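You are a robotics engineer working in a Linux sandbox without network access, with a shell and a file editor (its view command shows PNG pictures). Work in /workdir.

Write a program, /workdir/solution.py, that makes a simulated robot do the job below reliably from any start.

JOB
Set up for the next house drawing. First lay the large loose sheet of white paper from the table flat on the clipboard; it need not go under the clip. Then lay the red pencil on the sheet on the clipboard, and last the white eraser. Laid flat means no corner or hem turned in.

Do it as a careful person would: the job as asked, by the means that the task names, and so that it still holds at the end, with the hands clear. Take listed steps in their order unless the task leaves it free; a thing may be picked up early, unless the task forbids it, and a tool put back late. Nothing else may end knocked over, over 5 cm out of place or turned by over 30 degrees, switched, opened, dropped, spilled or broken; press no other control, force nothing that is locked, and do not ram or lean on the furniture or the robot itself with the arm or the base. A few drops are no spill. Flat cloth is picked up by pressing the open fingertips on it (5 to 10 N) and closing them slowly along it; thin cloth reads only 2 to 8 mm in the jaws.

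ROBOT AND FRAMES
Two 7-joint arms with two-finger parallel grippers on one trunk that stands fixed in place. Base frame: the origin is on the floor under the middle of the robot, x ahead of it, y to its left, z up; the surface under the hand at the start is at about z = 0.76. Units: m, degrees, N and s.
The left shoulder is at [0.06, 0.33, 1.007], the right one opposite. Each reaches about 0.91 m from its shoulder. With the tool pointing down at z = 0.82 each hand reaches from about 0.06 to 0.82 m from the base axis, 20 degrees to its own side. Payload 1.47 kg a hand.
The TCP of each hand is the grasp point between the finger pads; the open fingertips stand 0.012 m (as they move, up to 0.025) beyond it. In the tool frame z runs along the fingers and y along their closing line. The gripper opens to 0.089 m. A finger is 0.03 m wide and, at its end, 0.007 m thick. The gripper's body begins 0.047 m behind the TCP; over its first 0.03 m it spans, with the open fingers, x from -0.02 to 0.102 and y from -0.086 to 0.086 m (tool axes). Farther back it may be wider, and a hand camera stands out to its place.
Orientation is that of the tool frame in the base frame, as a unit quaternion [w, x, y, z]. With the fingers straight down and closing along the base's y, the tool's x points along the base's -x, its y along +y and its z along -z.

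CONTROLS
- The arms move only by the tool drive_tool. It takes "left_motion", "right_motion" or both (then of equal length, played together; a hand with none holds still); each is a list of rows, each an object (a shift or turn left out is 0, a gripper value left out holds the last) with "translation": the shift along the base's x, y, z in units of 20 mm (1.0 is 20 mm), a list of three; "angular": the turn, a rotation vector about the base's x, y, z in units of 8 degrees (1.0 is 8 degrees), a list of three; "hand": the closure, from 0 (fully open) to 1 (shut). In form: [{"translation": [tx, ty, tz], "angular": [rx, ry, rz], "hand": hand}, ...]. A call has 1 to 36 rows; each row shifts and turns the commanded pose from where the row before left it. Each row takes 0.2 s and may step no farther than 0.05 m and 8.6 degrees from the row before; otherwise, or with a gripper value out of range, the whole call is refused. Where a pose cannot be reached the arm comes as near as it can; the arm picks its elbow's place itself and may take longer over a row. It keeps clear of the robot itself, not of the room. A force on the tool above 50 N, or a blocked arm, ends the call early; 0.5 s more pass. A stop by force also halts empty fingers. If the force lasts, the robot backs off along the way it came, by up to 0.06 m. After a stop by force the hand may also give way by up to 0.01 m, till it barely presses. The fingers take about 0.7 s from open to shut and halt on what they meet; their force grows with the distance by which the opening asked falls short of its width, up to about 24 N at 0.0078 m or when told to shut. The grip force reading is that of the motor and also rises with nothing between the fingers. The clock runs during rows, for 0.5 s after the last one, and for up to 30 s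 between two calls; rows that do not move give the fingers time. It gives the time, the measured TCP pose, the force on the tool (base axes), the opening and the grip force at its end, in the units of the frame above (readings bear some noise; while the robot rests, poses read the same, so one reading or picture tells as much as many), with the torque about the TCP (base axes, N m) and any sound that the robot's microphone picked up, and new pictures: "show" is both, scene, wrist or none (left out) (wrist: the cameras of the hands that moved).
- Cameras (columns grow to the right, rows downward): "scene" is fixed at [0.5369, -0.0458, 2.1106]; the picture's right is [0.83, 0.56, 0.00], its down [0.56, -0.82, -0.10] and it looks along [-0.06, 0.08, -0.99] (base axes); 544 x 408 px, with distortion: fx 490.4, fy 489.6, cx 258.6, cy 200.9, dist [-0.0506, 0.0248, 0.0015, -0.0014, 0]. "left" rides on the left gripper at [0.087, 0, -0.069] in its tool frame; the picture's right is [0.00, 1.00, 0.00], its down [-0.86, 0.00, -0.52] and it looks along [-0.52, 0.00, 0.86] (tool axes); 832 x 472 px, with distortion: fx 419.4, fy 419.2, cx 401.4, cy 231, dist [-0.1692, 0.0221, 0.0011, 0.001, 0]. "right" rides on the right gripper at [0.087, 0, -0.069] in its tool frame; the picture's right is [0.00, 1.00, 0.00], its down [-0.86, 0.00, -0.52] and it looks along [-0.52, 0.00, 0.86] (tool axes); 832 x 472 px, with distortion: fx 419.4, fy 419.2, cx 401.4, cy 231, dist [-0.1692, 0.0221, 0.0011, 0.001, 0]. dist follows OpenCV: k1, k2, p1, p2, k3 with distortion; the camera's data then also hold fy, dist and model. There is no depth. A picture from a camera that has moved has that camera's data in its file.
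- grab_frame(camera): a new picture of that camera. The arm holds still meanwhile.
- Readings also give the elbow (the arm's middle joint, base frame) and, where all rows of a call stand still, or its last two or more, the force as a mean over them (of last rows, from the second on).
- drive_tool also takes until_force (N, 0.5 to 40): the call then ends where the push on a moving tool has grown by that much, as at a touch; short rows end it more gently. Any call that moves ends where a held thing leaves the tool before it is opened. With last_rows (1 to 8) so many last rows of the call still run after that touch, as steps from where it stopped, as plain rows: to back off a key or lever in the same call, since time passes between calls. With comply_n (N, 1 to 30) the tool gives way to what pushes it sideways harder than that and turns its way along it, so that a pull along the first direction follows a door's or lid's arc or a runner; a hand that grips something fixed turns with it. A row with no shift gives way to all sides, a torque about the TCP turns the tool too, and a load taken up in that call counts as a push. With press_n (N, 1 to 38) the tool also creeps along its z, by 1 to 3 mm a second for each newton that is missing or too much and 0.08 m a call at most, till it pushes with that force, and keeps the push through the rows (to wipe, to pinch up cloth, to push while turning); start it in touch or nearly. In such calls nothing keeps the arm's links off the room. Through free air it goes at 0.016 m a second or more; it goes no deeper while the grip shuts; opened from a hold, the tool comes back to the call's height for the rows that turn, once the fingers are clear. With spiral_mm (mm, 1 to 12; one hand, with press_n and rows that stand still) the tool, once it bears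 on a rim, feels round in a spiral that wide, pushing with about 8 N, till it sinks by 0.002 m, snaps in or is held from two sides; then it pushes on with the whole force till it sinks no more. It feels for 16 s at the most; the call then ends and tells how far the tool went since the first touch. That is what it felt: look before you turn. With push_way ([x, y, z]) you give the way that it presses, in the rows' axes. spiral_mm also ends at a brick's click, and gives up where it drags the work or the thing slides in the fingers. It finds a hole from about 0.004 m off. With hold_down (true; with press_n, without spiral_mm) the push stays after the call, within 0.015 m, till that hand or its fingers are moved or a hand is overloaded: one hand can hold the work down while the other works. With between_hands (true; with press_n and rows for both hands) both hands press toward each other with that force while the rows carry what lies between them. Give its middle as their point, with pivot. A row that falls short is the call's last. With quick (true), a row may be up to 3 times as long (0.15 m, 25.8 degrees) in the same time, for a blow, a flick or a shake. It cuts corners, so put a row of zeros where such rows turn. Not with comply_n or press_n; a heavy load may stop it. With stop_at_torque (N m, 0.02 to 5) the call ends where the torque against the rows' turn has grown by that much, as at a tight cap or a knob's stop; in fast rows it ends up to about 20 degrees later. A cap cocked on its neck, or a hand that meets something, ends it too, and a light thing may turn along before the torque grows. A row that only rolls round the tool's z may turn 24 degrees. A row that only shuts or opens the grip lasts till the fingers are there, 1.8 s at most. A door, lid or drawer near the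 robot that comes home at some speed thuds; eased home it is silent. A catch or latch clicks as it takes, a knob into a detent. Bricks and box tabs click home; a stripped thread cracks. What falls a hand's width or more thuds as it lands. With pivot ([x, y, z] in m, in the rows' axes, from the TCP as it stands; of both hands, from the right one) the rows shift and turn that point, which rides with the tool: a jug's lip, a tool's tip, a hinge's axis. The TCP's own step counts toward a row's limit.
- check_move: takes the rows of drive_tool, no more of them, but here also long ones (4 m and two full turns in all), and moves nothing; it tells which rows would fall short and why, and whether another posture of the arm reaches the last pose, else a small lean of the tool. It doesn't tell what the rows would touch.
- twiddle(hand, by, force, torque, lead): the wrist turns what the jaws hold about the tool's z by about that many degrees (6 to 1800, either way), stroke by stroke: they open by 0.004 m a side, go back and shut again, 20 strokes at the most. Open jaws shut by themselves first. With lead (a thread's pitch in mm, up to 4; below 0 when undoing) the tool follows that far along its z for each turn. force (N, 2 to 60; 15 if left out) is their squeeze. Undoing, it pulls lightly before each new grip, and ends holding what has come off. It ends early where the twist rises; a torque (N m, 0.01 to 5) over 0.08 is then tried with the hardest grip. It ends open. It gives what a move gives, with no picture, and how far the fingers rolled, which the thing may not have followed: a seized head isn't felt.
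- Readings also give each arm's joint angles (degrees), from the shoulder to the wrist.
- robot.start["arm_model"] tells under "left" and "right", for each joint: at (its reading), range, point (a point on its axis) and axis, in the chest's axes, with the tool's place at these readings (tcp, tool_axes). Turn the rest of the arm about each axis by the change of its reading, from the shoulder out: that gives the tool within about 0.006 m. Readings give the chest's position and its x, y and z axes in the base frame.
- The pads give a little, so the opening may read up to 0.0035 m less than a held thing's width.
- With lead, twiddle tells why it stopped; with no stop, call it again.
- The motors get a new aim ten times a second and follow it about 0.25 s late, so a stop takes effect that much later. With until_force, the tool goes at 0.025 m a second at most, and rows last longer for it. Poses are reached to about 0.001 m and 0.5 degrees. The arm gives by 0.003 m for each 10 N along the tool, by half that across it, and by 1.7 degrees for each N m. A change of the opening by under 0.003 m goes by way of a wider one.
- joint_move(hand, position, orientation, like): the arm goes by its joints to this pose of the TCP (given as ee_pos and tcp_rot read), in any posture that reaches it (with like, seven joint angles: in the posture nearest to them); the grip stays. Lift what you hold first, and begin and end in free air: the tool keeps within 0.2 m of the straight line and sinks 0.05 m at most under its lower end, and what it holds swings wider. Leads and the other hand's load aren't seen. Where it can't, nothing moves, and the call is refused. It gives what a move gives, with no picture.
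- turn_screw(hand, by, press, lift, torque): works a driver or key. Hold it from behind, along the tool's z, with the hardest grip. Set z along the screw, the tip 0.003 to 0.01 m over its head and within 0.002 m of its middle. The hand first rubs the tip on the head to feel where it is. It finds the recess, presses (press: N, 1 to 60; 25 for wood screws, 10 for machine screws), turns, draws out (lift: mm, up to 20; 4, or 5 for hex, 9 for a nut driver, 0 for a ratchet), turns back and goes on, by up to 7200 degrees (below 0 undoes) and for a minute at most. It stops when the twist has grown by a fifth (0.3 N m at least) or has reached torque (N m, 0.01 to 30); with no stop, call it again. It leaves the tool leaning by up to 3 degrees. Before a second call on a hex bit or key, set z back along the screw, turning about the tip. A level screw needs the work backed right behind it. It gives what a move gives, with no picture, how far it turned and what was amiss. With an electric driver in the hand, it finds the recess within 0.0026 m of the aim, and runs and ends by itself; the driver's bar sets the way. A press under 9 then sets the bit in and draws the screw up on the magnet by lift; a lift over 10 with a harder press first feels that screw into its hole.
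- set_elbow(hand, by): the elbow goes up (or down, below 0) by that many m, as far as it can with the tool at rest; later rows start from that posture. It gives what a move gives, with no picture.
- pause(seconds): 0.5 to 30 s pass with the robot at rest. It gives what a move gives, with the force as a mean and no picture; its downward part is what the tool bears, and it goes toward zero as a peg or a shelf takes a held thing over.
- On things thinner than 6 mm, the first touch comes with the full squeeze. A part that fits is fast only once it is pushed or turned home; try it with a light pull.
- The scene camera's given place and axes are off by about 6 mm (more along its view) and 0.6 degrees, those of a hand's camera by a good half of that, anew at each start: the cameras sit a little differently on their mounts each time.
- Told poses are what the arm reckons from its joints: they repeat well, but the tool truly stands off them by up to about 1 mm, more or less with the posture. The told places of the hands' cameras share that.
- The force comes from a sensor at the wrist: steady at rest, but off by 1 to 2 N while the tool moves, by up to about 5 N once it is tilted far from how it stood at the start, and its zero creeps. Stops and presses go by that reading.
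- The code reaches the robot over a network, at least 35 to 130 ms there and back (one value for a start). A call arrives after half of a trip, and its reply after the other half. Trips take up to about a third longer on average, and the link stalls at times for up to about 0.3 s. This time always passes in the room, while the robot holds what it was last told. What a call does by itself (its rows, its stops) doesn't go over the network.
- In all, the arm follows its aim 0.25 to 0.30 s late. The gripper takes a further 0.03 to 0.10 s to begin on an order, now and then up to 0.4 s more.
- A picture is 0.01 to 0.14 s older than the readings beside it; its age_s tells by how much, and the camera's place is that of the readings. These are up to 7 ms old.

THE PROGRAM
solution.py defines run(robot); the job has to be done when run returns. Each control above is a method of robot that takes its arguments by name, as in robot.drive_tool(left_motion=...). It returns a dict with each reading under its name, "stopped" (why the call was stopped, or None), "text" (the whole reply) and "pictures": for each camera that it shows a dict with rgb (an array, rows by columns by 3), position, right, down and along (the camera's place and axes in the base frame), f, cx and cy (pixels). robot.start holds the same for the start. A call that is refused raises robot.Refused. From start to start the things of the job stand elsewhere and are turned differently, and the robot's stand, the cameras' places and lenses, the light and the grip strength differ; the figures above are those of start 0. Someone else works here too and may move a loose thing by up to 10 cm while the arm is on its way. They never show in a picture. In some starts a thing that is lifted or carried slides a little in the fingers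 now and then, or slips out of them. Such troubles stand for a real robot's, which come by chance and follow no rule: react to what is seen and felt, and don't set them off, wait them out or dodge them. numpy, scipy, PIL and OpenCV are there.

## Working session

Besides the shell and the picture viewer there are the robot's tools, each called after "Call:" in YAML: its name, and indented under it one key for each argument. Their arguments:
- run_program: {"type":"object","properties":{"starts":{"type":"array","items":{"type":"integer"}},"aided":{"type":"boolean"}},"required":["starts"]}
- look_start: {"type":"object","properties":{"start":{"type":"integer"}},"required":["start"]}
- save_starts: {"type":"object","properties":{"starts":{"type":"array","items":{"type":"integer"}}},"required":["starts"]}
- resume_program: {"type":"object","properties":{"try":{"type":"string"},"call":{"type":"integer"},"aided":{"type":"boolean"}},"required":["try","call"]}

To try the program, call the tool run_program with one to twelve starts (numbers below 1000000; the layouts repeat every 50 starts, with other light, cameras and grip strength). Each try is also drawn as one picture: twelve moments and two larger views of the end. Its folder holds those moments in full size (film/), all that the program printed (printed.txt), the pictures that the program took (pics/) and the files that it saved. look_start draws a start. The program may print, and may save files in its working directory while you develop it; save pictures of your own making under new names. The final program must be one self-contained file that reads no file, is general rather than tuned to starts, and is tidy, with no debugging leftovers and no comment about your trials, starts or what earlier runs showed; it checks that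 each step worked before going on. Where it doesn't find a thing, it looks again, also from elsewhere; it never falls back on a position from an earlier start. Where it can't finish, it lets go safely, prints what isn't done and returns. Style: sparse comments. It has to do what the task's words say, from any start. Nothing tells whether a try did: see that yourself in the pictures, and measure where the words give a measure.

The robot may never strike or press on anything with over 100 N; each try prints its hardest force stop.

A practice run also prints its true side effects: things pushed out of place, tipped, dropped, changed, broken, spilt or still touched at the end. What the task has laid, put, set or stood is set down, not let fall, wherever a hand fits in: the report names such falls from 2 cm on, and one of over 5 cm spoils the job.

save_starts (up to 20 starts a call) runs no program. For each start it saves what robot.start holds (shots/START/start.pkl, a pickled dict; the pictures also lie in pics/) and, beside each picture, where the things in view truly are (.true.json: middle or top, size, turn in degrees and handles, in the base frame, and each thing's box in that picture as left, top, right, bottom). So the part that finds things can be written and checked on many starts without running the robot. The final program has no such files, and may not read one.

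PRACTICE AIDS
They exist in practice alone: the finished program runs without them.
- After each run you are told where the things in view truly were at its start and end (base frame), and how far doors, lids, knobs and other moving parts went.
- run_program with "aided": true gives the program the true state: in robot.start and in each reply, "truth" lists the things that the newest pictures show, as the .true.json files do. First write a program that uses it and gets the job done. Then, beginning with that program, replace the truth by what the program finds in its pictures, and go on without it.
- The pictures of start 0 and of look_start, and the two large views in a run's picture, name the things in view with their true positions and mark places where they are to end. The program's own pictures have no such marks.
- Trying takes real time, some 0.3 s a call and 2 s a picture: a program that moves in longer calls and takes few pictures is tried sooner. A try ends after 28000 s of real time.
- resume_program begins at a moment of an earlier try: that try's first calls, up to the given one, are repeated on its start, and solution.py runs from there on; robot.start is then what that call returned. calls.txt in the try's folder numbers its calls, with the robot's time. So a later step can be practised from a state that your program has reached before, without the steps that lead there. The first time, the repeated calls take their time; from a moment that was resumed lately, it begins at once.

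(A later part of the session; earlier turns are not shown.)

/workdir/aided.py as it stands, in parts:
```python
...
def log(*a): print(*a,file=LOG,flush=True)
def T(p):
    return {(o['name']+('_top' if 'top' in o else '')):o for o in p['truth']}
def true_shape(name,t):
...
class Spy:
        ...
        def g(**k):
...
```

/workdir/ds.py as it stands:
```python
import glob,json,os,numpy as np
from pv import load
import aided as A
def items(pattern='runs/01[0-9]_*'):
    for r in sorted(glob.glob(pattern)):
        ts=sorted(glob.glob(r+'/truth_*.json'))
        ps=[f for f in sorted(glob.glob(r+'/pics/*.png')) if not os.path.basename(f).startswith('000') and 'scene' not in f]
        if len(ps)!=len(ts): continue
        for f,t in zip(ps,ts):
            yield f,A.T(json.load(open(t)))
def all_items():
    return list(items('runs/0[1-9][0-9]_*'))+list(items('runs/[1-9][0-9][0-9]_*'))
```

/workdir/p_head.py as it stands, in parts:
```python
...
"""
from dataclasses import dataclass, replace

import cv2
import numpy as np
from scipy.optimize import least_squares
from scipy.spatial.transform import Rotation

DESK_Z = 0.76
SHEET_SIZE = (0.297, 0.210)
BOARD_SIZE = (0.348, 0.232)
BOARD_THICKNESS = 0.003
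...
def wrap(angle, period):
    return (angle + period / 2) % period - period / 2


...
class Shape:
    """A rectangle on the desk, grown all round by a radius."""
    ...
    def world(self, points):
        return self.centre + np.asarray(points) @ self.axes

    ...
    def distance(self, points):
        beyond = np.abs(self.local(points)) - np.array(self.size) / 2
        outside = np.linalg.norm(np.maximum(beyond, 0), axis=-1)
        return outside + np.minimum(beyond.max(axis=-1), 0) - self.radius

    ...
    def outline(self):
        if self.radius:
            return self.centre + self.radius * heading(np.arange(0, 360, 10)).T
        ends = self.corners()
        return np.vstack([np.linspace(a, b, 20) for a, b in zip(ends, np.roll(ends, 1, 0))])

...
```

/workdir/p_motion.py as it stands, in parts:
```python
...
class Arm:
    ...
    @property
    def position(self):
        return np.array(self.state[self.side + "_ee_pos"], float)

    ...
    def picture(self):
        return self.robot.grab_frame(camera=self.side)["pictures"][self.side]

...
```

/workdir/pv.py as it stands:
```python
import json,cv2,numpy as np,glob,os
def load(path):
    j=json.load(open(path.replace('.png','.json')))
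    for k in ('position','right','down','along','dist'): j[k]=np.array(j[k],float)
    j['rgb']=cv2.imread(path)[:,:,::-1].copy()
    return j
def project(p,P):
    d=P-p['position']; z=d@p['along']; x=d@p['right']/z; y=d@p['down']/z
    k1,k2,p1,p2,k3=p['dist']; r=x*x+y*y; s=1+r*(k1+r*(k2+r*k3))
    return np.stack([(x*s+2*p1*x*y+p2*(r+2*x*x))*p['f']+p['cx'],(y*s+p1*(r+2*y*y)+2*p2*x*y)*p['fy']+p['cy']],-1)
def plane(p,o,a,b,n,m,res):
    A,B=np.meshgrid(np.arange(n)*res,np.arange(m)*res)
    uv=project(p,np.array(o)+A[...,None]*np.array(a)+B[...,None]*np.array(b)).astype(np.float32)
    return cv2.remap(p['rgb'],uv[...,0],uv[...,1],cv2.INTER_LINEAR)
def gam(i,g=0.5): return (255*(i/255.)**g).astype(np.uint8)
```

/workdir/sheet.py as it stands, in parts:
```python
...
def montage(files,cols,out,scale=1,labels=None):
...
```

View /workdir/v/a.png

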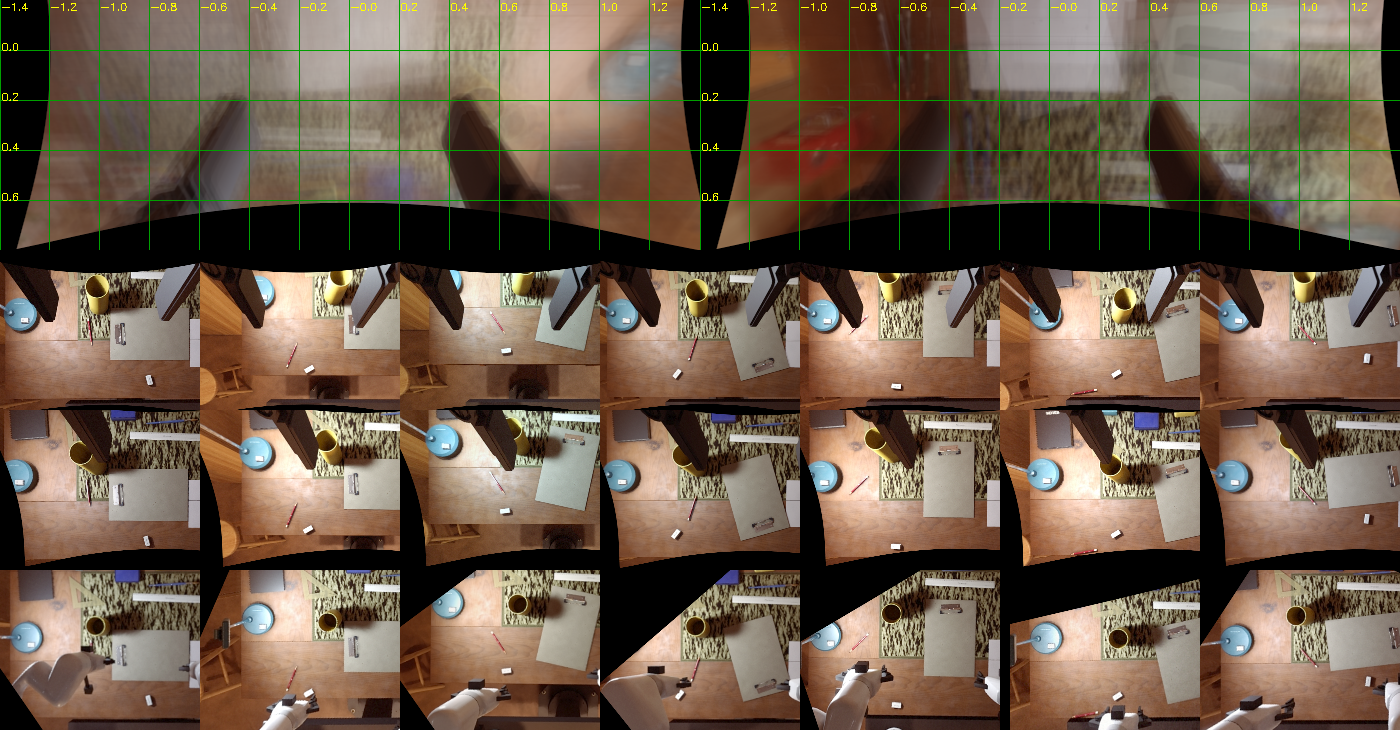

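```bash
cd /workdir && cat > p_vision.py <<'E'
# ---------------------------------------------------------------- seeing

def box(image, rows, columns):
    return cv2.blur(image, (max(round(columns), 1) | 1, max(round(rows), 1) | 1),
                    borderType=cv2.BORDER_CONSTANT)


def edge_support(top, size, span, contrast):
    """For a pale rectangle at each cell: the share of its edge that falls off outward."""
    total = 0
    for axis in (0, 1):
        rise = np.roll(top, -span, axis) - np.roll(top, span, axis)
        rise = np.nan_to_num(np.clip(rise / contrast, -1, 1))
        lines = box(rise, 1, size[1]) if axis == 0 else box(rise, size[0], 1)
        half = round(size[axis] / 2)
        total += size[1 - axis] * (np.roll(lines, half, axis) - np.roll(lines, -half, axis))
    return total / (2 * sum(size))


class View:
    """A picture from a hand with open fingers, and the things that it shows on the desk."""

    def __init__(self, picture):
        self.camera = picture
        self.eye = np.array(picture["position"], float)
        along = np.array(picture["along"], float)
        self.range = (self.eye[2] - DESK_Z) / -along[2]
        self.middle = (self.eye + self.range * along)[:2]
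        smooth = cv2.GaussianBlur(picture["rgb"].astype(np.float32), (0, 0), 0.7)
        self.red, self.green, self.blue = np.log(smooth + 6).transpose(2, 0, 1)

    def read(self, image, points, height):
        """The image's values at points over the desk, NaN where they cannot be seen."""
        camera = self.camera
        rays = np.insert(points, 2, DESK_Z + height, axis=-1) - self.eye
        depth = np.maximum(rays @ camera["along"], 1e-6)
        x, y = rays @ camera["right"] / depth, rays @ camera["down"] / depth
        k1, k2, p1, p2, k3 = camera["dist"]
        r = x * x + y * y
        scale = 1 + r * (k1 + r * (k2 + r * k3))
        column = (x * scale + 2 * p1 * x * y + p2 * (r + 2 * x * x)) * camera["f"] + camera["cx"]
        row = (y * scale + p1 * (r + 2 * y * y) + 2 * p2 * x * y) * camera["fy"] + camera["cy"]
        fingers = (y > 0.13) & (np.abs(x) > 0.32) & (np.abs(x) < 0.46 + 0.8 * y)
        values = map_coordinates(image, [row, column], order=1, cval=np.nan)
        return np.where(fingers | (r > 2.4), np.nan, values).astype(np.float32)

    def grid(self, step):
        ticks = step * np.arange(-round(1.15 * self.range / step), round(1.15 * self.range / step) + 1)
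        return self.middle + np.stack(np.meshgrid(ticks, ticks, indexing="ij"), -1)

    def scan(self, image, height, step, turn, rate, size, wanted=None):
        """The best place at each angle, best first; rate scores a map with the length downward."""
        points = self.grid(step)
        top = self.read(image, points, height)
        top[WORK_AREA.distance(points) > 0] = np.nan
        if wanted:
            top[~wanted(points)] = np.nan
        half = len(top) // 2
        found = []
        for angle in np.arange(0, 180, turn):
            matrix = cv2.getRotationMatrix2D((half, half), -float(angle), 1)
            score = rate(cv2.warpAffine(top, matrix, top.shape, borderValue=np.nan))
            cell = np.array(np.unravel_index(score.argmax(), score.shape))
            centre = Shape(self.middle, angle).world(step * (cell - half))
            found.append(Shape(centre, float(angle), size, score=float(score.max())))
        return sorted(found, key=lambda shape: -shape.score)

    def fit_edges(self, shape, height, contrast, cover=None):
        """Settle a pale rectangle on its edges; its score is the share of them that was seen."""
        size = np.array(shape.size)
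        share = np.linspace(-0.44, 0.44, 28)[:, None]
        normals = np.array([[1, 0], [0, 1], [-1, 0], [0, -1]], float)[:, None]
        rim = (normals / 2 + share * normals[..., ::-1]) * size
        normals = np.broadcast_to(normals, rim.shape)
        lever = rim[..., 0] * normals[..., 1] - rim[..., 1] * normals[..., 0]
        terms = np.dstack([normals, lever, np.sum(rim * normals, -1)])
        zoom = 1.0
        for reach in (0.008, 0.005, 0.004):
            reach = min(reach, size[1] / 4)
            offsets = np.arange(-reach, reach + 0.001, 0.0004)
            points = shape.world(zoom * rim[:, :, None] + offsets[:, None] * normals[:, :, None])
            profile = self.read(self.blue, points, height)
            hidden = np.isnan(profile).any(-1)
            if cover:
                hidden |= cover.distance(shape.world(zoom * rim)) < 0.003
            profile = uniform_filter(np.nan_to_num(profile), (1, 3, 3))
            hidden = maximum_filter(hidden, (1, 3))
            fallen = profile < np.maximum.accumulate(profile, -1) - contrast
            first = offsets[fallen.argmax(-1)]
            slope = np.where(offsets < first[..., None] + 0.002, np.gradient(profile, axis=-1), 0)
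            edge = offsets[slope.argmin(-1)]
            seen = fallen.any(-1) & ~hidden
            if seen.sum() < 20:
                return None
            weight = seen.astype(float)
            for _ in range(6):
                design = np.vstack([(terms * weight[..., None]).reshape(-1, 4),
                                    np.diag([0.1, 0.1, 0.01, 0.1])])
                target = np.append(edge * weight, [0, 0, 0, 0.1 * (1 - zoom)])
                change = np.linalg.lstsq(design, target, rcond=None)[0]
                miss = np.abs(edge - terms @ change)
                weight = seen / np.hypot(1, miss / 0.0007)
            shape = replace(shape, centre=shape.world(change[:2]),
                            angle=shape.angle + np.degrees(change[2]))
            zoom += change[3]
        good = seen & (miss < 0.002)
        score = good.sum() / (hidden.size - 0.6 * hidden.sum())
        return replace(shape, score=float(score)) if abs(zoom - 1) < 0.045 + 0.001 / size[1] else None

    def rectangle(self, size, height, cover=None):
        cells = np.array(size) / 0.0025

        def rate(top):
            change = np.hypot(*np.gradient(top))
            rough = box((change > 0.06).astype(np.float32), *(cells - 8))
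            return edge_support(top, cells, 1, 0.15) - rough

        clear = cover and (lambda points: cover.distance(points) > -0.006)
        fits = [self.fit_edges(shape, height, 0.07, cover)
                for shape in self.scan(self.blue, height, 0.0025, 1.5, rate, size, clear)[:4]]
        return max(filter(None, fits), key=lambda shape: shape.score, default=None)

    @cached_property
    def sheet(self):
        shape = self.rectangle(SHEET_SIZE, 0.002)
        return shape if shape and shape.score > 0.62 else None

    @cached_property
    def clipboard(self):
        shape = self.rectangle(BOARD_SIZE, BOARD_THICKNESS, self.sheet)
        return shape if shape and shape.score > 0.55 else None
E
python3 - <<'E'
s=open('/workdir/p_head.py').read()
s=s.replace("from scipy.optimize import least_squares\n","from scipy.ndimage import map_coordinates, maximum_filter, uniform_filter\n")
s=s.replace("from dataclasses import dataclass, replace\n","from dataclasses import dataclass, replace\nfrom functools import cached_property\n")
s=s.rstrip()+"\n\n\nWORK_AREA = Shape(np.array([0.5, 0.0]), 0.0, (0.76, 1.4))\n\n\n"
open('/workdir/p_head.py','w').write(s)
E
cat > ev.py <<'E'
import sys,time,numpy as np
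from multiprocessing import Pool
import cv2; cv2.setNumThreads(1)
from ds import *; from pv import load,project
ns={}; exec(open('p_head.py').read()+open('p_vision.py').read(),ns)
View=ns['View']; wrap=ns['wrap']
def visible(v,s):
    return np.isfinite(v.read(v.blue,s.outline(),0)).mean()
def one(a):
    f,t,names=a; v=View(load(f)); out=[]
    for n in names:
        t0=time.time(); s=getattr(v,n); dt=time.time()-t0; g=A.true_shape(n,t)
        vis=visible(v,g) if g else 0
        e=(s.centre-g.centre) if s and g else None
        da=wrap(s.angle-g.angle,360 if n=='clipboard' and CLIP else 180) if s and g else None
        out.append((f,n,vis,s.score if s else None,e,da,dt,s.centre if s else None,round(v.range,2)))
    return out
CLIP='clip' in sys.argv
if __name__=='__main__':
    names=sys.argv[1].split(','); D=all_items()
    if len(sys.argv)>2 and sys.argv[2].isdigit(): D=D[::int(sys.argv[2])]
    pat=[a[1:] for a in sys.argv if a.startswith('@')]
    if pat: D=[d for d in D if any(p in d[0] for p in pat)]
    with Pool(2) as P: R=sum(P.map(one,[(f,t,names) for f,t in D]),[])
    for n in names:
        r=[x for x in R if x[1]==n]
        tol={'pencil':0.016,'pot':0.02,'lamp':0.025}.get(n,0.014); at={'pencil':5,'eraser':10,'pot':999,'lamp':999}.get(n,2.5)
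        ok=[x for x in r if x[4] is not None and np.linalg.norm(x[4])<tol and abs(x[5])<at]
        bad=[x for x in r if x[3] is not None and not any(x is y for y in ok)]
        miss=[x for x in r if x[3] is None and x[2]>0.85]
        print(f"== {n}: ok {len(ok)} bad {len(bad)} miss {len(miss)} time {np.mean([x[6] for x in r]):.2f}")
        if ok:
            E=np.array([x[4] for x in ok])*1000
            print('  rms',np.sqrt((E**2).mean(0)).round(1),'max',np.abs(E).max(0).round(1),'ang max',np.max([abs(x[5]) for x in ok]).round(1),'score pct',np.percentile([x[3] for x in ok],[0,5,25,50]).round(2),'full-vis min',np.min([x[3] for x in ok if x[2]>0.95] or [0]).round(2))
        for x in bad[:12]: print('  BAD',x[0][5:],'vis %.2f'%x[2],'score %.2f'%x[3],x[7].round(3),None if x[4] is None else ((x[4]*1000).round(0),round(x[5],1)),x[8])
        for x in miss[:12]: print('  MISS',x[0][5:],'vis %.2f'%x[2],x[8])
E
time python3 ev.py sheet,clipboard 2
```

```text
== sheet: ok 100 bad 7 miss 0 time 0.58
  rms [2.7 3.5] max [8.  8.8] ang max 0.6 score pct [0.67 0.79 0.86 0.93] full-vis min 0.8
  BAD 012_start0/pics/004_left.png vis 0.59 score 0.70 [0.46  0.049] (array([ 30., 289.]), np.float64(0.6)) 0.47
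  BAD 012_start2/pics/004_left.png vis 0.46 score 0.63 [0.578 0.051] (array([ 94., 392.]), np.float64(-85.6)) 0.47
  BAD 012_start3/pics/064_left.png vis 0.30 score 0.64 [0.643 0.394] (array([121., 481.]), np.float64(-0.5)) 0.24
  BAD 012_start6/pics/004_left.png vis 0.53 score 0.64 [ 0.565 -0.002] (array([-15., 338.]), np.float64(78.8)) 0.47
  BAD 012_start7/pics/004_left.png vis 0.42 score 0.71 [0.545 0.446] (array([115., 786.]), np.float64(1.2)) 0.47
  BAD 013_start2/pics/004_left.png vis 0.46 score 0.63 [0.578 0.051] (array([ 95., 391.]), np.float64(-85.6)) 0.47
  BAD 013_start4/pics/004_left.png vis 0.45 score 0.69 [ 0.524 -0.007] (array([ 44., 333.]), np.float64(-0.0)) 0.47
== clipboard: ok 83 bad 15 miss 3 time 0.59
  rms [2.9 2.9] max [8.8 9.9] ang max 1.2 score pct [0.69 0.75 0.8  0.85] full-vis min 0.7
  BAD 012_start0/pics/004_left.png vis 0.84 score 0.69 [0.617 0.516] (array([146., 431.]), np.float64(-89.8)) 0.47
  BAD 012_start0/pics/066_left.png vis 0.26 score 0.67 [0.558 0.571] (array([ 87., 486.]), np.float64(0.2)) 0.24
  BAD 012_start0/pics/090_left.png vis 0.45 score 0.59 [0.476 0.037] (array([  5., -48.]), np.float64(-0.1)) 0.45
  BAD 012_start2/pics/004_left.png vis 0.00 score 0.61 [0.608 0.475] None 0.47
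  BAD 012_start2/pics/129_right.png vis 0.88 score 0.59 [ 0.471 -0.321] (array([ -83., -299.]), np.float64(-5.8)) 0.45
  BAD 012_start3/pics/064_left.png vis 0.29 score 0.63 [0.495 0.375] (array([-26., 440.]), np.float64(5.8)) 0.24
  BAD 012_start3/pics/079_left.png vis 0.00 score 0.75 [ 0.518 -0.065] None 0.45
  BAD 012_start6/pics/072_left.png vis 0.00 score 0.70 [0.708 0.472] None 0.46
  BAD 012_start7/pics/004_left.png vis 0.00 score 0.81 [ 0.454 -0.009] None 0.47
  BAD 013_start12/pics/053_left.png vis 1.00 score 0.70 [0.494 0.08 ] (array([-47.,  -2.]), np.float64(-0.8)) 0.46
  BAD 013_start2/pics/004_left.png vis 0.00 score 0.60 [0.607 0.474] None 0.47
  BAD 013_start2/pics/044_left.png vis 0.00 score 0.83 [ 0.553 -0.02 ] None 0.45
  MISS 012_start2/pics/033_right.png vis 0.88 0.45
  MISS 012_start2/pics/059_right.png vis 0.88 0.45
  MISS 012_start2/pics/151_right.png vis 0.88 0.45
real	1m10.311s
user	2m14.892s
sys	0m1.119s
```

```bash
cd /workdir && python3 - <<'E'
s=open('ds.py').read()
s=s.replace("""        for f,t in zip(ps,ts):
            yield f,A.T(json.load(open(t)))""","""        T=[A.T(json.load(open(t))) for t in ts]
        for i,f in enumerate(ps):
            t={}
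            for j in sorted(range(len(T)),key=lambda j:-abs(j-i)-0.5*(j<i)): t.update(T[j])
            yield f,t""")
open('ds.py','w').write(s)
E
cat > show.py <<'E'
import sys,cv2,numpy as np
from pv import *; from sheet import montage
from ev import ns,View
names=sys.argv[1].split(','); ims=[]
for f in sys.argv[2:]:
    p=load('runs/'+f); v=View(p); im=gam(p['rgb'],0.7)[:,:,::-1].copy()
    for n,c in zip(names,[(0,0,255),(0,255,0),(255,0,0),(0,255,255)]):
        s=getattr(v,n)
        if s:
            for q in project(p,np.insert(s.outline(),2,0.762,-1)): cv2.circle(im,tuple(q.round().astype(int).tolist()),1,c,-1)
    ims.append(im)
montage(ims,2 if len(ims)<5 else 3,'v/a.png',0.8 if len(ims)<5 else 0.62,sys.argv[2:])
E
python3 show.py sheet,clipboard 013_start12/pics/053_left.png 012_start0/pics/090_left.png 012_start7/pics/004_left.png 012_start2/pics/129_right.png
```

```text
(no output)
```

View /workdir/v/a.png

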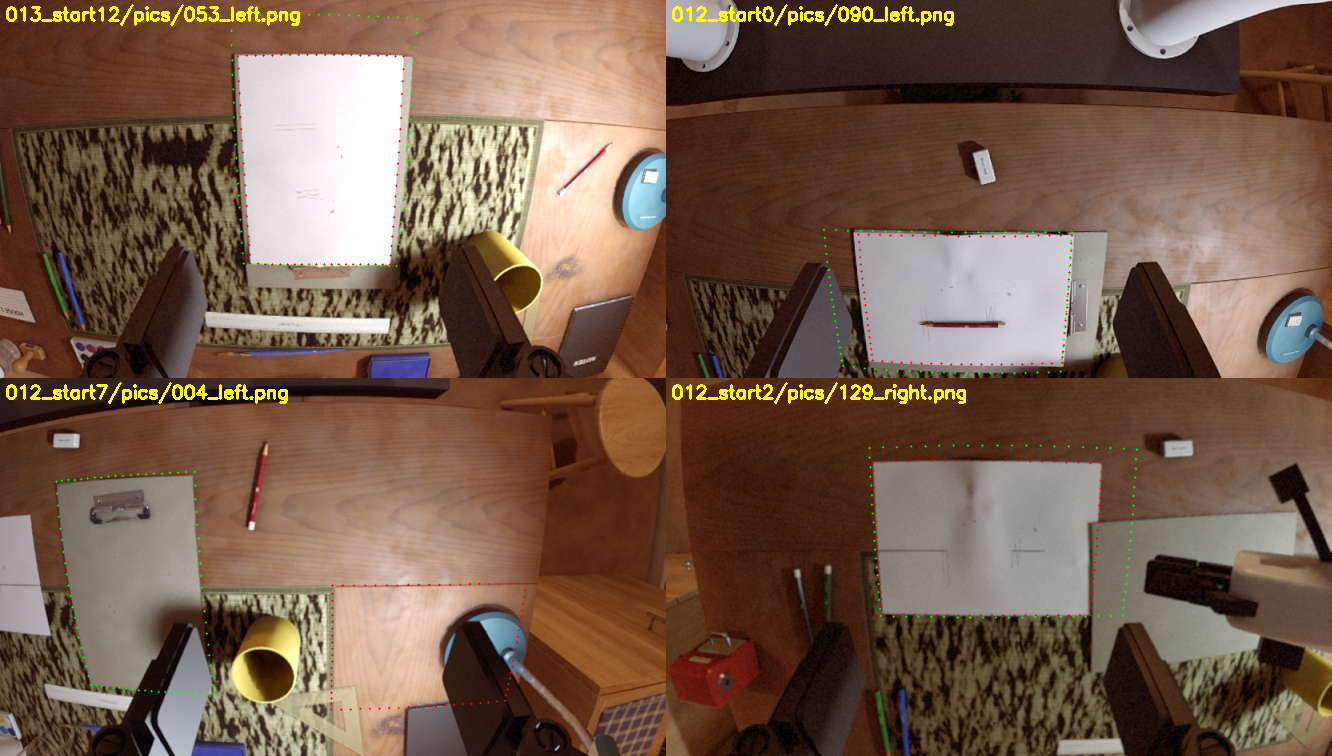

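```bash
cd /workdir && cat > st.py <<'E'
from ev import *
import collections,pickle
S=collections.defaultdict(list)
def add(k,v,pts,h=0.002):
    r,g,b=[v.read(c,pts,h) for c in(v.red,v.green,v.blue)]
    if np.isfinite(r).mean()>0.8: S[k].append([np.nanmedian(r-g),np.nanmedian(b-g),np.nanmedian(b)])
G=np.stack(np.meshgrid(np.linspace(-.4,.4,15),np.linspace(-.4,.4,15)),-1).reshape(-1,2)
D=[(f,t) for f,t in all_items()]
for n in range(30):
    t={}
    for c in('scene','left','right'):
        j=json.load(open(f'shots/{n}/pics/000_{c}.true.json')); j=j if isinstance(j,list) else j.get('things',j); t.update(A.T({'truth':j}))
    D+=[(f'shots/{n}/pics/000_{c}.png',t) for c in('left','right')]
Shape=ns['Shape']
for f,t in D:
    v=View(load(f)); s=A.true_shape('sheet',t); b=A.true_shape('clipboard',t)
    on=np.linalg.norm(s.centre-b.centre)<0.1
    add('sheet on' if on else 'sheet',v,s.world(G*s.size))
    if on:
        p=b.world(G*[0.03,0.04]+[-0.15,0.085]); add('board rim',v,p)
    else: add('board',v,b.world(G*b.size))
    l=A.true_shape('lamp',t)
    if l: add('glare',v,l.centre+[-0.03,-0.15]+G*0.08); add('lamp',v,l.centre+G*0.08,0.025)
    add('wood',v,b.centre+[-0.22,0.2]+G*0.05)
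    e=A.true_shape('eraser',t)
    if e and t['eraser']['centre'][2]<0.768: add('eraser',v,e.world(G*[0.02,0.006]),0.012)
    p=A.true_shape('pot',t)
    if p:
        u=v.eye[:2]-p.centre; add('pot',v,p.centre+0.041*u/np.linalg.norm(u)+G*0.004,0.05)
        add('mat',v,p.centre+[0.1,-0.1]+G*0.05)
for k,a in S.items():
    a=np.array(a); print(k.ljust(10),len(a),*[ (n,np.percentile(a[:,i],[0,5,50,95,100]).round(2).tolist()) for i,n in enumerate(('r-g','b-g','b'))])
E
python3 st.py
```

```text
sheet      142 ('r-g', [-0.05, 0.02, 0.06, 0.11, 0.16]) ('b-g', [-0.06, -0.02, 0.02, 0.05, 0.06]) ('b', [4.64, 4.72, 4.88, 5.17, 5.3])
wood       129 ('r-g', [0.18, 0.26, 0.39, 0.48, 0.53]) ('b-g', [-0.46, -0.43, -0.28, -0.19, -0.05]) ('b', [3.58, 3.9, 4.13, 4.52, 4.86])
eraser     177 ('r-g', [-0.11, -0.08, -0.01, 0.02, 0.13]) ('b-g', [-0.11, -0.03, 0.0, 0.06, 0.06]) ('b', [4.87, 5.02, 5.35, 5.56, 5.56])
pot        194 ('r-g', [0.05, 0.15, 0.46, 0.62, 0.68]) ('b-g', [-1.4, -1.28, -1.11, -0.76, -0.34]) ('b', [2.0, 2.28, 2.68, 4.16, 4.72])
board      152 ('r-g', [-0.08, -0.0, 0.04, 0.12, 0.16]) ('b-g', [-0.19, -0.15, -0.1, -0.04, -0.02]) ('b', [4.24, 4.39, 4.7, 4.97, 5.21])
glare      85 ('r-g', [0.01, 0.02, 0.18, 0.28, 0.3]) ('b-g', [-0.25, -0.19, -0.12, -0.08, -0.06]) ('b', [4.91, 5.01, 5.19, 5.41, 5.44])
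lamp       67 ('r-g', [-0.56, -0.55, -0.44, -0.39, -0.36]) ('b-g', [0.04, 0.11, 0.14, 0.17, 0.17]) ('b', [4.97, 5.07, 5.23, 5.45, 5.49])
mat        176 ('r-g', [-0.06, -0.05, 0.09, 0.24, 0.36]) ('b-g', [-0.45, -0.41, -0.28, -0.23, -0.14]) ('b', [3.41, 3.65, 3.99, 4.67, 4.84])
sheet on   73 ('r-g', [-0.09, -0.07, 0.01, 0.1, 0.1]) ('b-g', [-0.01, -0.0, 0.05, 0.07, 0.07]) ('b', [5.2, 5.24, 5.38, 5.55, 5.56])
board rim  76 ('r-g', [-0.06, -0.06, 0.12, 0.23, 0.32]) ('b-g', [-0.23, -0.19, -0.1, -0.07, -0.03]) ('b', [3.8, 4.12, 4.4, 5.03, 5.09])
```

```bash
cd /workdir && python3 - <<'E'
s=open('p_vision.py').read()
a=s.index("    def fit_edges(")
s=s[:a]+'''    def fit_edges(self, shape, height, contrast, cover=None):
        """Settle a pale rectangle on its edges.

        Gives it with the shares of each side that were seen as an edge, and that were hidden."""
        size = np.array(shape.size)
        normals = np.array([[1, 0], [0, 1], [-1, 0], [0, -1]], float)[:, None]
        rim = (normals / 2 + np.linspace(-0.44, 0.44, 28)[:, None] * normals[..., ::-1]) * size
        normals = np.broadcast_to(normals, rim.shape)
        lever = rim[..., 0] * normals[..., 1] - rim[..., 1] * normals[..., 0]
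        terms = np.dstack([normals, lever, np.sum(rim * normals, -1)])
        zoom = 1.0
        for reach in np.minimum((0.008, 0.005, 0.004), size[1] / 4):
            offsets = np.arange(-reach, reach + 0.001, 0.0004)
            points = shape.world(zoom * rim[:, :, None] + offsets[:, None] * normals[:, :, None])
            profile = self.read(self.blue, points, height)
            if cover:
                inside = cover.distance(points) < 0.0015
                profile = np.where(inside, profile[..., [len(offsets) // 2 - 4]], profile)
                profile[inside[..., len(offsets) // 2 - 4]] = np.nan
            hidden = maximum_filter(np.isnan(profile).any(-1), (1, 3))
            profile = uniform_filter(np.nan_to_num(profile), (1, 3, 3))
            fallen = profile < np.maximum.accumulate(profile, -1) - contrast
            first = offsets[fallen.argmax(-1)]
            slope = np.where(offsets < first[..., None] + 0.002, np.gradient(profile, axis=-1), 0)
            edge = offsets[slope.argmin(-1)]
            weight = seen = fallen[..., -1] & ~hidden
            for _ in range(6):
                design = np.vstack([(terms * weight[..., None]).reshape(-1, 4),
                                    np.diag([0.1, 0.1, 0.01, 0.1])])
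                target = np.append(edge * weight, [0, 0, 0, 0.1 * (1 - zoom)])
                change = np.linalg.lstsq(design, target, rcond=None)[0]
                miss = np.abs(edge - terms @ change)
                weight = seen / np.hypot(1, miss / 0.0007)
            shape = replace(shape, centre=shape.world(change[:2]),
                            angle=shape.angle + np.degrees(change[2]))
            zoom += change[3]
        seen = (seen & (miss < 0.002)).mean(1) * (abs(zoom - 1) < 0.04 + 0.002 / size[1])
        hidden = hidden.mean(1)
        return replace(shape, score=seen.sum() / (4 - 0.6 * hidden.sum())), seen, hidden

    def rectangles(self, size, height, cover=None):
        cells = np.array(size) / 0.0025

        def rate(top):
            rough = np.hypot(*np.gradient(top)) > 0.06
            return edge_support(top, cells, 1, 0.15) - 0.5 * box(rough.astype(np.float32), *(cells - 8))

        bare = cover and (lambda points: cover.distance(points) > 0.001)
        return [self.fit_edges(shape, height, 0.07, cover)
                for shape in self.scan(self.blue, height, 0.0025, 1.5, rate, size, bare)[:4]]

    @cached_property
    def sheet(self):
        return best(shape for shape, seen, _ in self.rectangles(SHEET_SIZE, 0.002)
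                    if shape.score > 0.68 and np.sort(seen)[1] > 0.4)

    @cached_property
    def clipboard(self):
        """Its angle points from the clip to the free end."""
        board = best(shape for shape, seen, hidden
                     in self.rectangles(BOARD_SIZE, BOARD_THICKNESS, self.sheet)
                     if min(seen[::2].max(), seen[1::2].max()) > 0.5
                     and np.sort(seen + hidden)[1] > 0.7 and shape.score > 0.55)
        if not board:
            return None
        patch = np.stack(np.meshgrid(np.arange(0.104, 0.158, 0.001), np.arange(-0.05, 0.05, 0.001)), -1)
        detail = []
        for end in (-1, 1):
            points = board.world(end * patch)
            top = self.read(self.blue, points, 0.006)
            if self.sheet:
                top[self.sheet.distance(points) < 0.004] = np.nan
            detail.append(np.mean(np.hypot(*np.gradient(top)) > 0.05))
        if max(detail) < 0.03 + 2 * min(detail):
            return replace(board, score=board.score / 2)
        return replace(board, angle=board.angle + 180 * np.argmax(detail))
'''
s=s.replace('''def box(''','''def best(shapes):
    return max(filter(None, shapes), key=lambda shape: shape.score, default=None)


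def box(''',1)
open('p_vision.py','w').write(s)
E
time python3 ev.py sheet,clipboard clip
```

```text
== sheet: ok 189 bad 2 miss 0 time 0.56
  rms [2.6 3.6] max [8.2 8.8] ang max 0.6 score pct [0.78 0.8  0.85 0.96] full-vis min 0.79
  BAD 012_start4/pics/083_right.png vis 1.00 score 0.80 [ 0.48  -0.362] (array([  1., -20.]), np.float64(0.1)) 0.45
  BAD 012_start4/pics/151_right.png vis 1.00 score 0.83 [ 0.478 -0.361] (array([  1., -19.]), np.float64(0.1)) 0.45
== clipboard: ok 184 bad 8 miss 11 time 0.58
  rms [3.1 3.4] max [9.2 9.9] ang max 1.5 score pct [0.3  0.43 0.81 0.85] full-vis min 0.77
  BAD 012_start0/pics/093_left.png vis 0.47 score 0.57 [0.481 0.049] (array([ 10., -36.]), np.float64(-179.9)) 0.24
  BAD 012_start3/pics/061_left.png vis 0.65 score 0.38 [ 0.518 -0.065] (array([-3., -0.]), np.float64(179.6)) 0.45
  BAD 012_start3/pics/077_left.png vis 0.65 score 0.39 [ 0.518 -0.065] (array([-3., -0.]), np.float64(179.6)) 0.45
  BAD 012_start3/pics/105_left.png vis 0.69 score 0.33 [ 0.588 -0.118] (array([ 67., -53.]), np.float64(-89.0)) 0.45
  BAD 012_start4/pics/083_right.png vis 0.88 score 0.72 [ 0.595 -0.093] (array([ 61., -58.]), np.float64(-90.9)) 0.45
  BAD 013_start24/pics/004_left.png vis 0.68 score 0.34 [ 0.448 -0.066] (array([7., 4.]), np.float64(179.2)) 0.47
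  BAD 013_start24/pics/055_left.png vis 0.50 score 0.56 [ 0.388 -0.031] (array([-66.,  51.]), np.float64(91.3)) 0.44
  BAD 013_start9/pics/002_right.png vis 0.89 score 0.57 [0.452 0.033] (array([ -8., -19.]), np.float64(-1.1)) 0.49
  MISS 012_start2/pics/033_right.png vis 0.88 0.45
  MISS 012_start2/pics/059_right.png vis 0.88 0.45
  MISS 012_start2/pics/129_right.png vis 0.88 0.45
  MISS 012_start2/pics/151_right.png vis 0.88 0.45
  MISS 012_start3/pics/027_right.png vis 0.90 0.47
  MISS 012_start4/pics/034_right.png vis 0.88 0.45
  MISS 012_start4/pics/059_right.png vis 0.88 0.45
  MISS 012_start4/pics/106_right.png vis 0.88 0.45
  MISS 012_start4/pics/129_right.png vis 0.88 0.45
  MISS 012_start4/pics/173_right.png vis 0.88 0.45
  MISS 012_start4/pics/194_right.png vis 0.88 0.45
real	2m14.945s
user	4m23.108s
sys	0m2.243s
```

```bash
cd /workdir && python3 show.py sheet,clipboard 012_start4/pics/083_right.png 012_start3/pics/061_left.png 012_start3/pics/105_left.png 013_start24/pics/055_left.png 013_start9/pics/002_right.png 012_start0/pics/093_left.png
```

```text
(no output)
```

View /workdir/v/a.png

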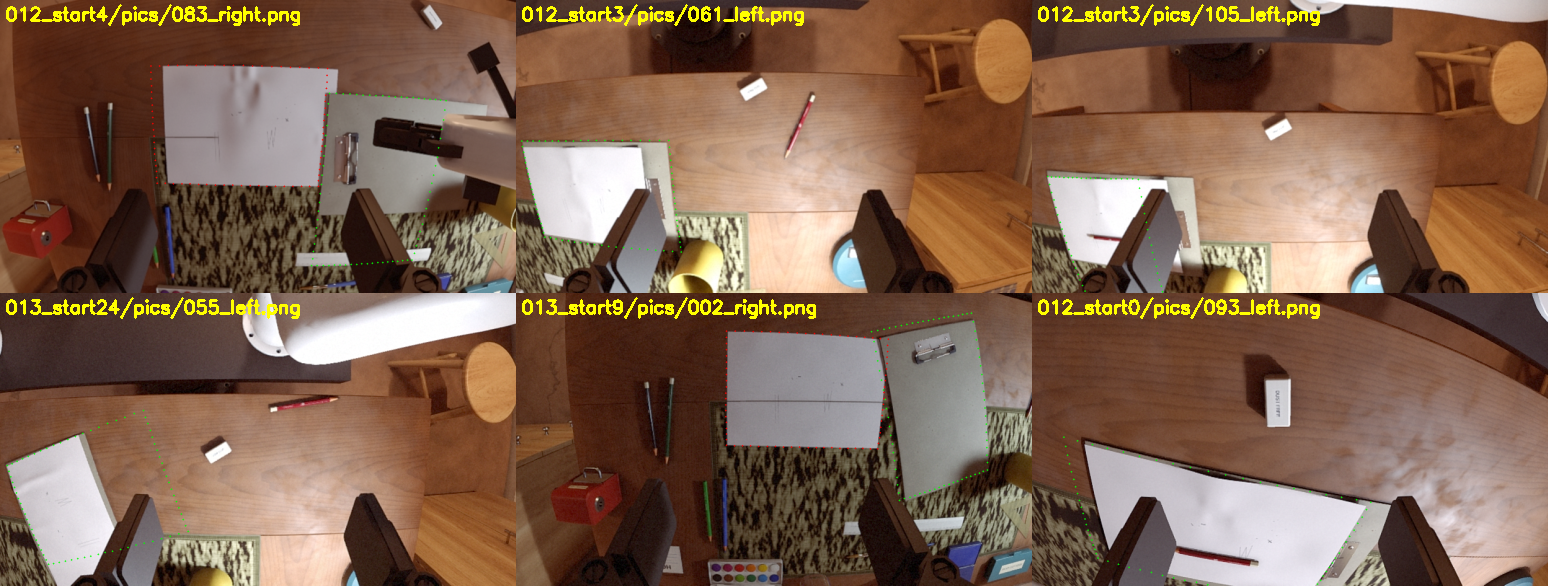

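```bash
cd /workdir && python3 - <<'E'
s=open('p_vision.py').read()
s=s.replace('''        def rate(top):
            rough = np.hypot(*np.gradient(top)) > 0.06
            return edge_support(top, cells, 1, 0.15) - 0.5 * box(rough.astype(np.float32), *(cells - 8))
''','''        def rate(top):
            return edge_support(top, cells, 1, 0.15) - 0.7 * spread(top, cells - 3)
''')
s=s.replace('''class View:''','''def spread(top, size):
    """The standard deviation of what can be seen in a rectangle at each cell."""
    seen = np.maximum(box(np.isfinite(top).astype(np.float32), *size), 1e-3)
    mean, square = (box(np.nan_to_num(top) ** power, *size) / seen for power in (1, 2))
    return np.sqrt(np.abs(square - mean ** 2))


class View:''',1)
s=s.replace('''            weight = seen = fallen[..., -1] & ~hidden
''','''            level = profile.max(-1)
            weight = seen = fallen[..., -1] & ~hidden & (level > np.median(level) - 0.6)
''')
s+='''
    @cached_property
    def pencil(self):
        crimson = self.red - self.green + np.minimum(self.blue - self.green, 0.1)

        def rate(top):
            strip = box(np.nan_to_num(top), 5, 1)
            beside = np.maximum(np.roll(strip, 4, 1), np.roll(strip, -4, 1))
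            ridge = np.clip((strip - np.maximum(beside, 0.2)) / 0.3, 0, 1)
            return box(np.where(np.isnan(np.roll(top, 4, 1) + np.roll(top, -4, 1)), 0, ridge), 47, 1)

        shape = self.scan(crimson, 0.005, 0.002, 4, rate, PENCIL_SIZE)[0]
        if shape.score < 0.3:
            return None
        points = np.stack(np.meshgrid(np.arange(-0.075, 0.075, 0.001), np.arange(-0.008, 0.008, 0.0005)), -1)
        values = self.read(crimson, shape.world(points), 0.005)
        floor = max(np.nanmedian(values[[0, -1]]), 0.2)
        weights = np.nan_to_num(np.clip(values - floor - 0.1, 0, 0.3)).ravel()
        points = points.reshape(-1, 2)
        if not weights.any():
            return None
        (long, both), (_, wide) = np.cov(points.T, aweights=weights)
        return replace(shape, centre=shape.world(np.average(points, 0, weights)),
                       angle=shape.angle + np.degrees(np.arctan2(2 * both, long - wide)) / 2)

    @cached_property
    def eraser(self):
        cells = np.array(ERASER_SIZE) / 0.0016

        def rate(top):
            return edge_support(top, cells, 3, 0.3) - spread(top, cells - 4)

        found = []
        for shape in self.scan(self.blue, 0.011, 0.0016, 7.5, rate, ERASER_SIZE)[:6]:
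            found.append(self.fit_edges(shape, 0.011, 0.1)[0])
        return best(found)

    def disc(self, mask, radius, heights):
        """A round thing that fills the mask's blob at all these heights."""
        mask = cv2.morphologyEx(mask.astype(np.uint8), cv2.MORPH_OPEN, np.ones((3, 3)))
        blobs, _ = cv2.findContours(mask, cv2.RETR_EXTERNAL, cv2.CHAIN_APPROX_SIMPLE)
        points = self.grid(0.004)
        found = []
        for blob in sorted(blobs, key=cv2.contourArea)[-4:]:
            hull = cv2.fillConvexPoly(np.zeros(mask.shape, np.float32), cv2.convexHull(blob), 1)
            inside = points[np.all([self.read(hull, points, height) > 0.5 for height in heights], 0)]
            if len(inside):
                shape = Shape(inside.mean(0), radius=radius)
                common = np.sum(shape.distance(inside) < 0)
                shape.score = common / (len(inside) + np.pi * (radius / 0.004) ** 2 - common)
                found.append(shape)
        return best(shape for shape in found if shape.score > 0.55)

    @cached_property
    def pot(self):
        return self.disc(self.green - self.blue > 0.62, POT_RADIUS, (0, POT_HEIGHT))

    @cached_property
    def lamp(self):
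        return self.disc((self.green - self.red > 0.2) & (self.blue - self.green < 0.3), LAMP_RADIUS, (0.015,))
'''
open('p_vision.py','w').write(s)
E
time python3 ev.py pencil,eraser,pot,lamp
```

```text
== pencil: ok 141 bad 86 miss 0 time 0.18
  rms [5.9 3.2] max [13.1  8.6] ang max 2.2 score pct [0.59 0.96 1.   1.  ] full-vis min 0.84
  BAD 012_start0/pics/002_right.png vis 0.00 score 0.79 [ 0.819 -0.407] (array([ 340., -753.]), np.float64(81.6)) 0.49
  BAD 012_start0/pics/009_right.png vis 0.94 score 0.88 [ 0.399 -0.092] (array([ -80., -438.]), np.float64(-7.5)) 0.45
  BAD 012_start0/pics/087_left.png vis 1.00 score 1.00 [ 0.405 -0.094] (array([ -91., -154.]), np.float64(89.7)) 0.46
  BAD 012_start0/pics/093_left.png vis 0.57 score 0.96 [ 0.403 -0.099] (array([ -93., -159.]), np.float64(87.8)) 0.24
  BAD 012_start2/pics/002_right.png vis 0.00 score 0.78 [ 0.765 -0.481] (array([ 408., -930.]), np.float64(59.4)) 0.49
  BAD 012_start2/pics/009_right.png vis 0.00 score 0.71 [ 0.771 -0.483] (array([ 414., -932.]), np.float64(58.1)) 0.45
  BAD 012_start2/pics/033_right.png vis 0.00 score 0.79 [ 0.77  -0.482] (array([ 413., -931.]), np.float64(59.5)) 0.45
  BAD 012_start2/pics/036_left.png vis 1.00 score 0.96 [ 0.778 -0.478] (array([ 421., -927.]), np.float64(59.3)) 0.48
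  BAD 012_start2/pics/059_right.png vis 0.00 score 0.78 [ 0.769 -0.482] (array([ 412., -931.]), np.float64(59.6)) 0.45
  BAD 012_start2/pics/083_right.png vis 0.00 score 0.78 [ 0.774 -0.482] (array([ 417., -931.]), np.float64(57.9)) 0.45
  BAD 012_start2/pics/107_right.png vis 0.00 score 0.73 [ 0.782 -0.483] (array([ 425., -932.]), np.float64(59.3)) 0.45
  BAD 012_start2/pics/109_left.png vis 1.00 score 0.94 [ 0.817 -0.479] (array([ 460., -928.]), np.float64(57.6)) 0.48
== eraser: ok 143 bad 86 miss 0 time 0.34
  rms [2.7 2.3] max [8.9 8.1] ang max 1.5 score pct [0.77 0.9  1.   1.  ] full-vis min 0.77
  BAD 010_start1/pics/002_right.png vis 1.00 score 0.89 [ 0.742 -0.217] (array([ 247., -481.]), np.float64(25.4)) 0.49
  BAD 010_start1/pics/009_right.png vis 1.00 score 0.79 [ 0.742 -0.215] (array([ 247., -479.]), np.float64(26.0)) 0.45
  BAD 010_start1/pics/024_right.png vis 1.00 score 0.84 [ 0.739 -0.215] (array([ 244., -479.]), np.float64(22.6)) 0.45
  BAD 010_start1/pics/117_left.png vis 1.00 score 0.78 [ 0.541 -0.34 ] (array([ -20., -376.]), np.float64(11.1)) 0.48
  BAD 012_start0/pics/011_left.png vis 0.64 score 0.87 [0.78  0.128] (array([510.,  37.]), np.float64(0.9)) 0.45
  BAD 012_start0/pics/040_left.png vis 0.66 score 0.67 [ 0.5   -0.298] (array([ 230., -389.]), np.float64(-19.7)) 0.45
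  BAD 012_start0/pics/042_left.png vis 0.62 score 0.79 [ 0.497 -0.297] (array([ 227., -388.]), np.float64(-16.2)) 0.45
  BAD 012_start0/pics/045_left.png vis 0.68 score 0.82 [ 0.7   -0.161] (array([ 430., -252.]), np.float64(-11.6)) 0.45
  BAD 012_start0/pics/048_left.png vis 0.00 score 0.54 [0.546 0.232] (array([276., 141.]), np.float64(74.2)) 0.24
  BAD 012_start0/pics/060_left.png vis 0.62 score 0.68 [ 0.697 -0.16 ] (array([ 427., -251.]), np.float64(-19.1)) 0.45
  BAD 012_start0/pics/063_left.png vis 0.00 score 0.80 [ 0.789 -0.183] (array([ 519., -274.]), np.float64(-9.4)) 0.47
  BAD 012_start0/pics/066_left.png vis 0.00 score 0.97 [0.533 0.649] (array([263., 558.]), np.float64(68.2)) 0.24
== pot: ok 12 bad 21 miss 58 time 0.03
  rms [3.7 2.8] max [6.7 4.9] ang max 0.0 score pct [0.61 0.63 0.85 0.91] full-vis min 0.61
  BAD 010_start1/pics/009_right.png vis 1.00 score 0.58 [ 0.52  -0.695] (array([-160., -952.]), 0.0) 0.45
  BAD 010_start1/pics/024_right.png vis 1.00 score 0.61 [ 0.518 -0.697] (array([-162., -954.]), 0.0) 0.45
  BAD 012_start0/pics/002_right.png vis 1.00 score 0.66 [ 0.488 -0.738] (array([ -110., -1045.]), 0.0) 0.49
  BAD 012_start2/pics/009_right.png vis 1.00 score 0.66 [ 0.771 -0.815] (array([   64., -1044.]), 0.0) 0.45
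  BAD 012_start2/pics/033_right.png vis 1.00 score 0.63 [ 0.773 -0.816] (array([   66., -1045.]), 0.0) 0.45
  BAD 012_start2/pics/059_right.png vis 1.00 score 0.63 [ 0.772 -0.816] (array([   65., -1045.]), 0.0) 0.45
  BAD 012_start2/pics/083_right.png vis 1.00 score 0.62 [ 0.77  -0.818] (array([   63., -1047.]), 0.0) 0.45
  BAD 012_start2/pics/107_right.png vis 1.00 score 0.58 [ 0.776 -0.819] (array([   69., -1048.]), 0.0) 0.45
  BAD 012_start2/pics/129_right.png vis 1.00 score 0.64 [ 0.773 -0.815] (array([   66., -1044.]), 0.0) 0.45
  BAD 012_start2/pics/151_right.png vis 1.00 score 0.64 [ 0.773 -0.815] (array([   66., -1044.]), 0.0) 0.45
  BAD 012_start2/pics/173_right.png vis 1.00 score 0.61 [ 0.776 -0.819] (array([   69., -1048.]), 0.0) 0.45
  BAD 012_start2/pics/194_right.png vis 1.00 score 0.63 [ 0.772 -0.816] (array([   65., -1045.]), 0.0) 0.45
  MISS 010_start1/pics/002_right.png vis 1.00 0.49
  MISS 010_start1/pics/004_left.png vis 1.00 0.47
  MISS 012_start0/pics/009_right.png vis 1.00 0.45
  MISS 012_start0/pics/045_left.png vis 1.00 0.45
  MISS 012_start0/pics/048_left.png vis 0.86 0.24
  MISS 012_start0/pics/060_left.png vis 1.00 0.45
  MISS 012_start2/pics/004_left.png vis 1.00 0.47
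  MISS 012_start3/pics/004_left.png vis 1.00 0.47
  MISS 012_start3/pics/007_left.png vis 1.00 0.49
  MISS 012_start3/pics/009_right.png vis 1.00 0.47
  MISS 012_start3/pics/027_right.png vis 1.00 0.47
  MISS 012_start3/pics/061_left.png vis 0.94 0.45
== lamp: ok 31 bad 19 miss 15 time 0.01
  rms [ 3.8 12.1] max [15.3 22.5] ang max 0.0 score pct [0.56 0.58 0.64 0.85] full-vis min 0.57
  BAD 012_start0/pics/004_left.png vis 0.53 score 0.63 [0.541 0.665] (array([-9., 30.]), 0.0) 0.47
  BAD 012_start2/pics/007_left.png vis 0.00 score 0.94 [0.597 0.534] None 0.49
  BAD 012_start2/pics/011_left.png vis 0.00 score 0.59 [0.598 0.513] None 0.47
  BAD 012_start2/pics/036_left.png vis 0.00 score 0.59 [0.599 0.513] None 0.48
  BAD 012_start2/pics/061_left.png vis 0.00 score 0.59 [0.598 0.514] None 0.48
  BAD 012_start2/pics/086_left.png vis 0.00 score 0.57 [0.598 0.513] None 0.48
  BAD 012_start2/pics/109_left.png vis 0.00 score 0.56 [0.598 0.512] None 0.48
  BAD 012_start2/pics/131_left.png vis 0.00 score 0.57 [0.598 0.513] None 0.48
  BAD 012_start2/pics/153_left.png vis 0.00 score 0.59 [0.598 0.514] None 0.48
  BAD 012_start2/pics/175_left.png vis 0.00 score 0.57 [0.598 0.512] None 0.48
  BAD 012_start2/pics/196_left.png vis 0.00 score 0.58 [0.598 0.513] None 0.48
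  BAD 012_start4/pics/007_left.png vis 0.00 score 0.96 [0.601 0.535] None 0.49
  MISS 010_start1/pics/007_left.png vis 1.00 0.49
  MISS 010_start1/pics/117_left.png vis 1.00 0.48
  MISS 012_start0/pics/007_left.png vis 0.86 0.49
  MISS 012_start0/pics/011_left.png vis 0.86 0.45
  MISS 012_start0/pics/042_left.png vis 0.86 0.45
  MISS 012_start0/pics/048_left.png vis 1.00 0.24
  MISS 012_start0/pics/090_left.png vis 1.00 0.45
  MISS 012_start7/pics/011_left.png vis 1.00 0.45
  MISS 012_start7/pics/024_left.png vis 1.00 0.45
  MISS 012_start7/pics/051_left.png vis 1.00 0.45
  MISS 012_start7/pics/053_left.png vis 1.00 0.45
  MISS 012_start7/pics/079_left.png vis 1.00 0.45
real	1m7.831s
user	2m7.677s
sys	0m3.605s
```

```bash
cd /workdir && cat > fp.py <<'E'
import sys
from ev import *
from pv import *; from sheet import montage
name=sys.argv[1]; D=all_items()
pat=[a[1:] for a in sys.argv if a.startswith('@')]
if pat: D=[d for d in D if any(p in d[0] for p in pat)]
h={'pencil':0.08,'eraser':0.045,'pot':0.13,'lamp':0.13}[name]; z={'pencil':0.765,'eraser':0.771,'pot':0.86,'lamp':0.78}[name]
with Pool(2) as P: R=sum(P.map(one,[(f,t,[name]) for f,t in D]),[])
tol={'pencil':0.02,'pot':0.02,'lamp':0.025}.get(name,0.014)
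ims=[];lab=[];seen=[]
def crop(f,c): return gam(plane(load(f),[c[0]+h,c[1]+h,z],[0,-1,0],[-1,0,0],130,130,2*h/130),0.7)[:,:,::-1].copy()
nb=nm=0
for x,(f,t) in sorted(zip(R,D),key=lambda a:-(a[0][3] or 0)):
    bad=x[3] is not None and (x[4] is None or np.linalg.norm(x[4])>tol)
    miss=x[3] is None and x[2]>0.99
    if not(bad or miss): continue
    nb+=bad; nm+=miss
    c=x[7] if bad else A.true_shape(name,t).centre
    if any(r==f[5:16] and np.linalg.norm(c-q)<0.02 for r,q in seen): continue
    seen.append((f[5:16],c))
    im=crop(f,c); cv2.putText(im,('%.2f'%x[3] if bad else 'miss'),(2,12),0,0.42,(0,255,255),1); cv2.putText(im,f[5:8]+'_'+f.split('start')[1].split('/')[0]+' '+f.split('/')[-1][:5],(2,126),0,0.4,(0,255,255),1); ims.append(im)
ok=[x for x in R if x[4] is not None and np.linalg.norm(x[4])<=tol]
print(name,'ok',len(ok),'bad',nb,'miss',nm,'ok scores',np.percentile([x[3] for x in ok],[0,2,5,25,50]).round(2),'rms',(np.sqrt(np.mean([x[4]**2 for x in ok],0))*1000).round(1))
if ims: montage(ims[:36],12,f'v/{name}.png')
E
python3 fp.py pencil; python3 fp.py eraser; python3 - <<'E'
import cv2,numpy as np
cv2.imwrite('/workdir/v/a.png',np.vstack([cv2.imread(f'/workdir/v/{n}.png') for n in('pencil','eraser')]))
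E
```

```text
pencil ok 141 bad 86 miss 0 ok scores [0.59 0.91 0.96 1.   1.  ] rms [5.9 3.2]
eraser ok 143 bad 86 miss 0 ok scores [0.77 0.81 0.9  1.   1.  ] rms [2.7 2.3]
```

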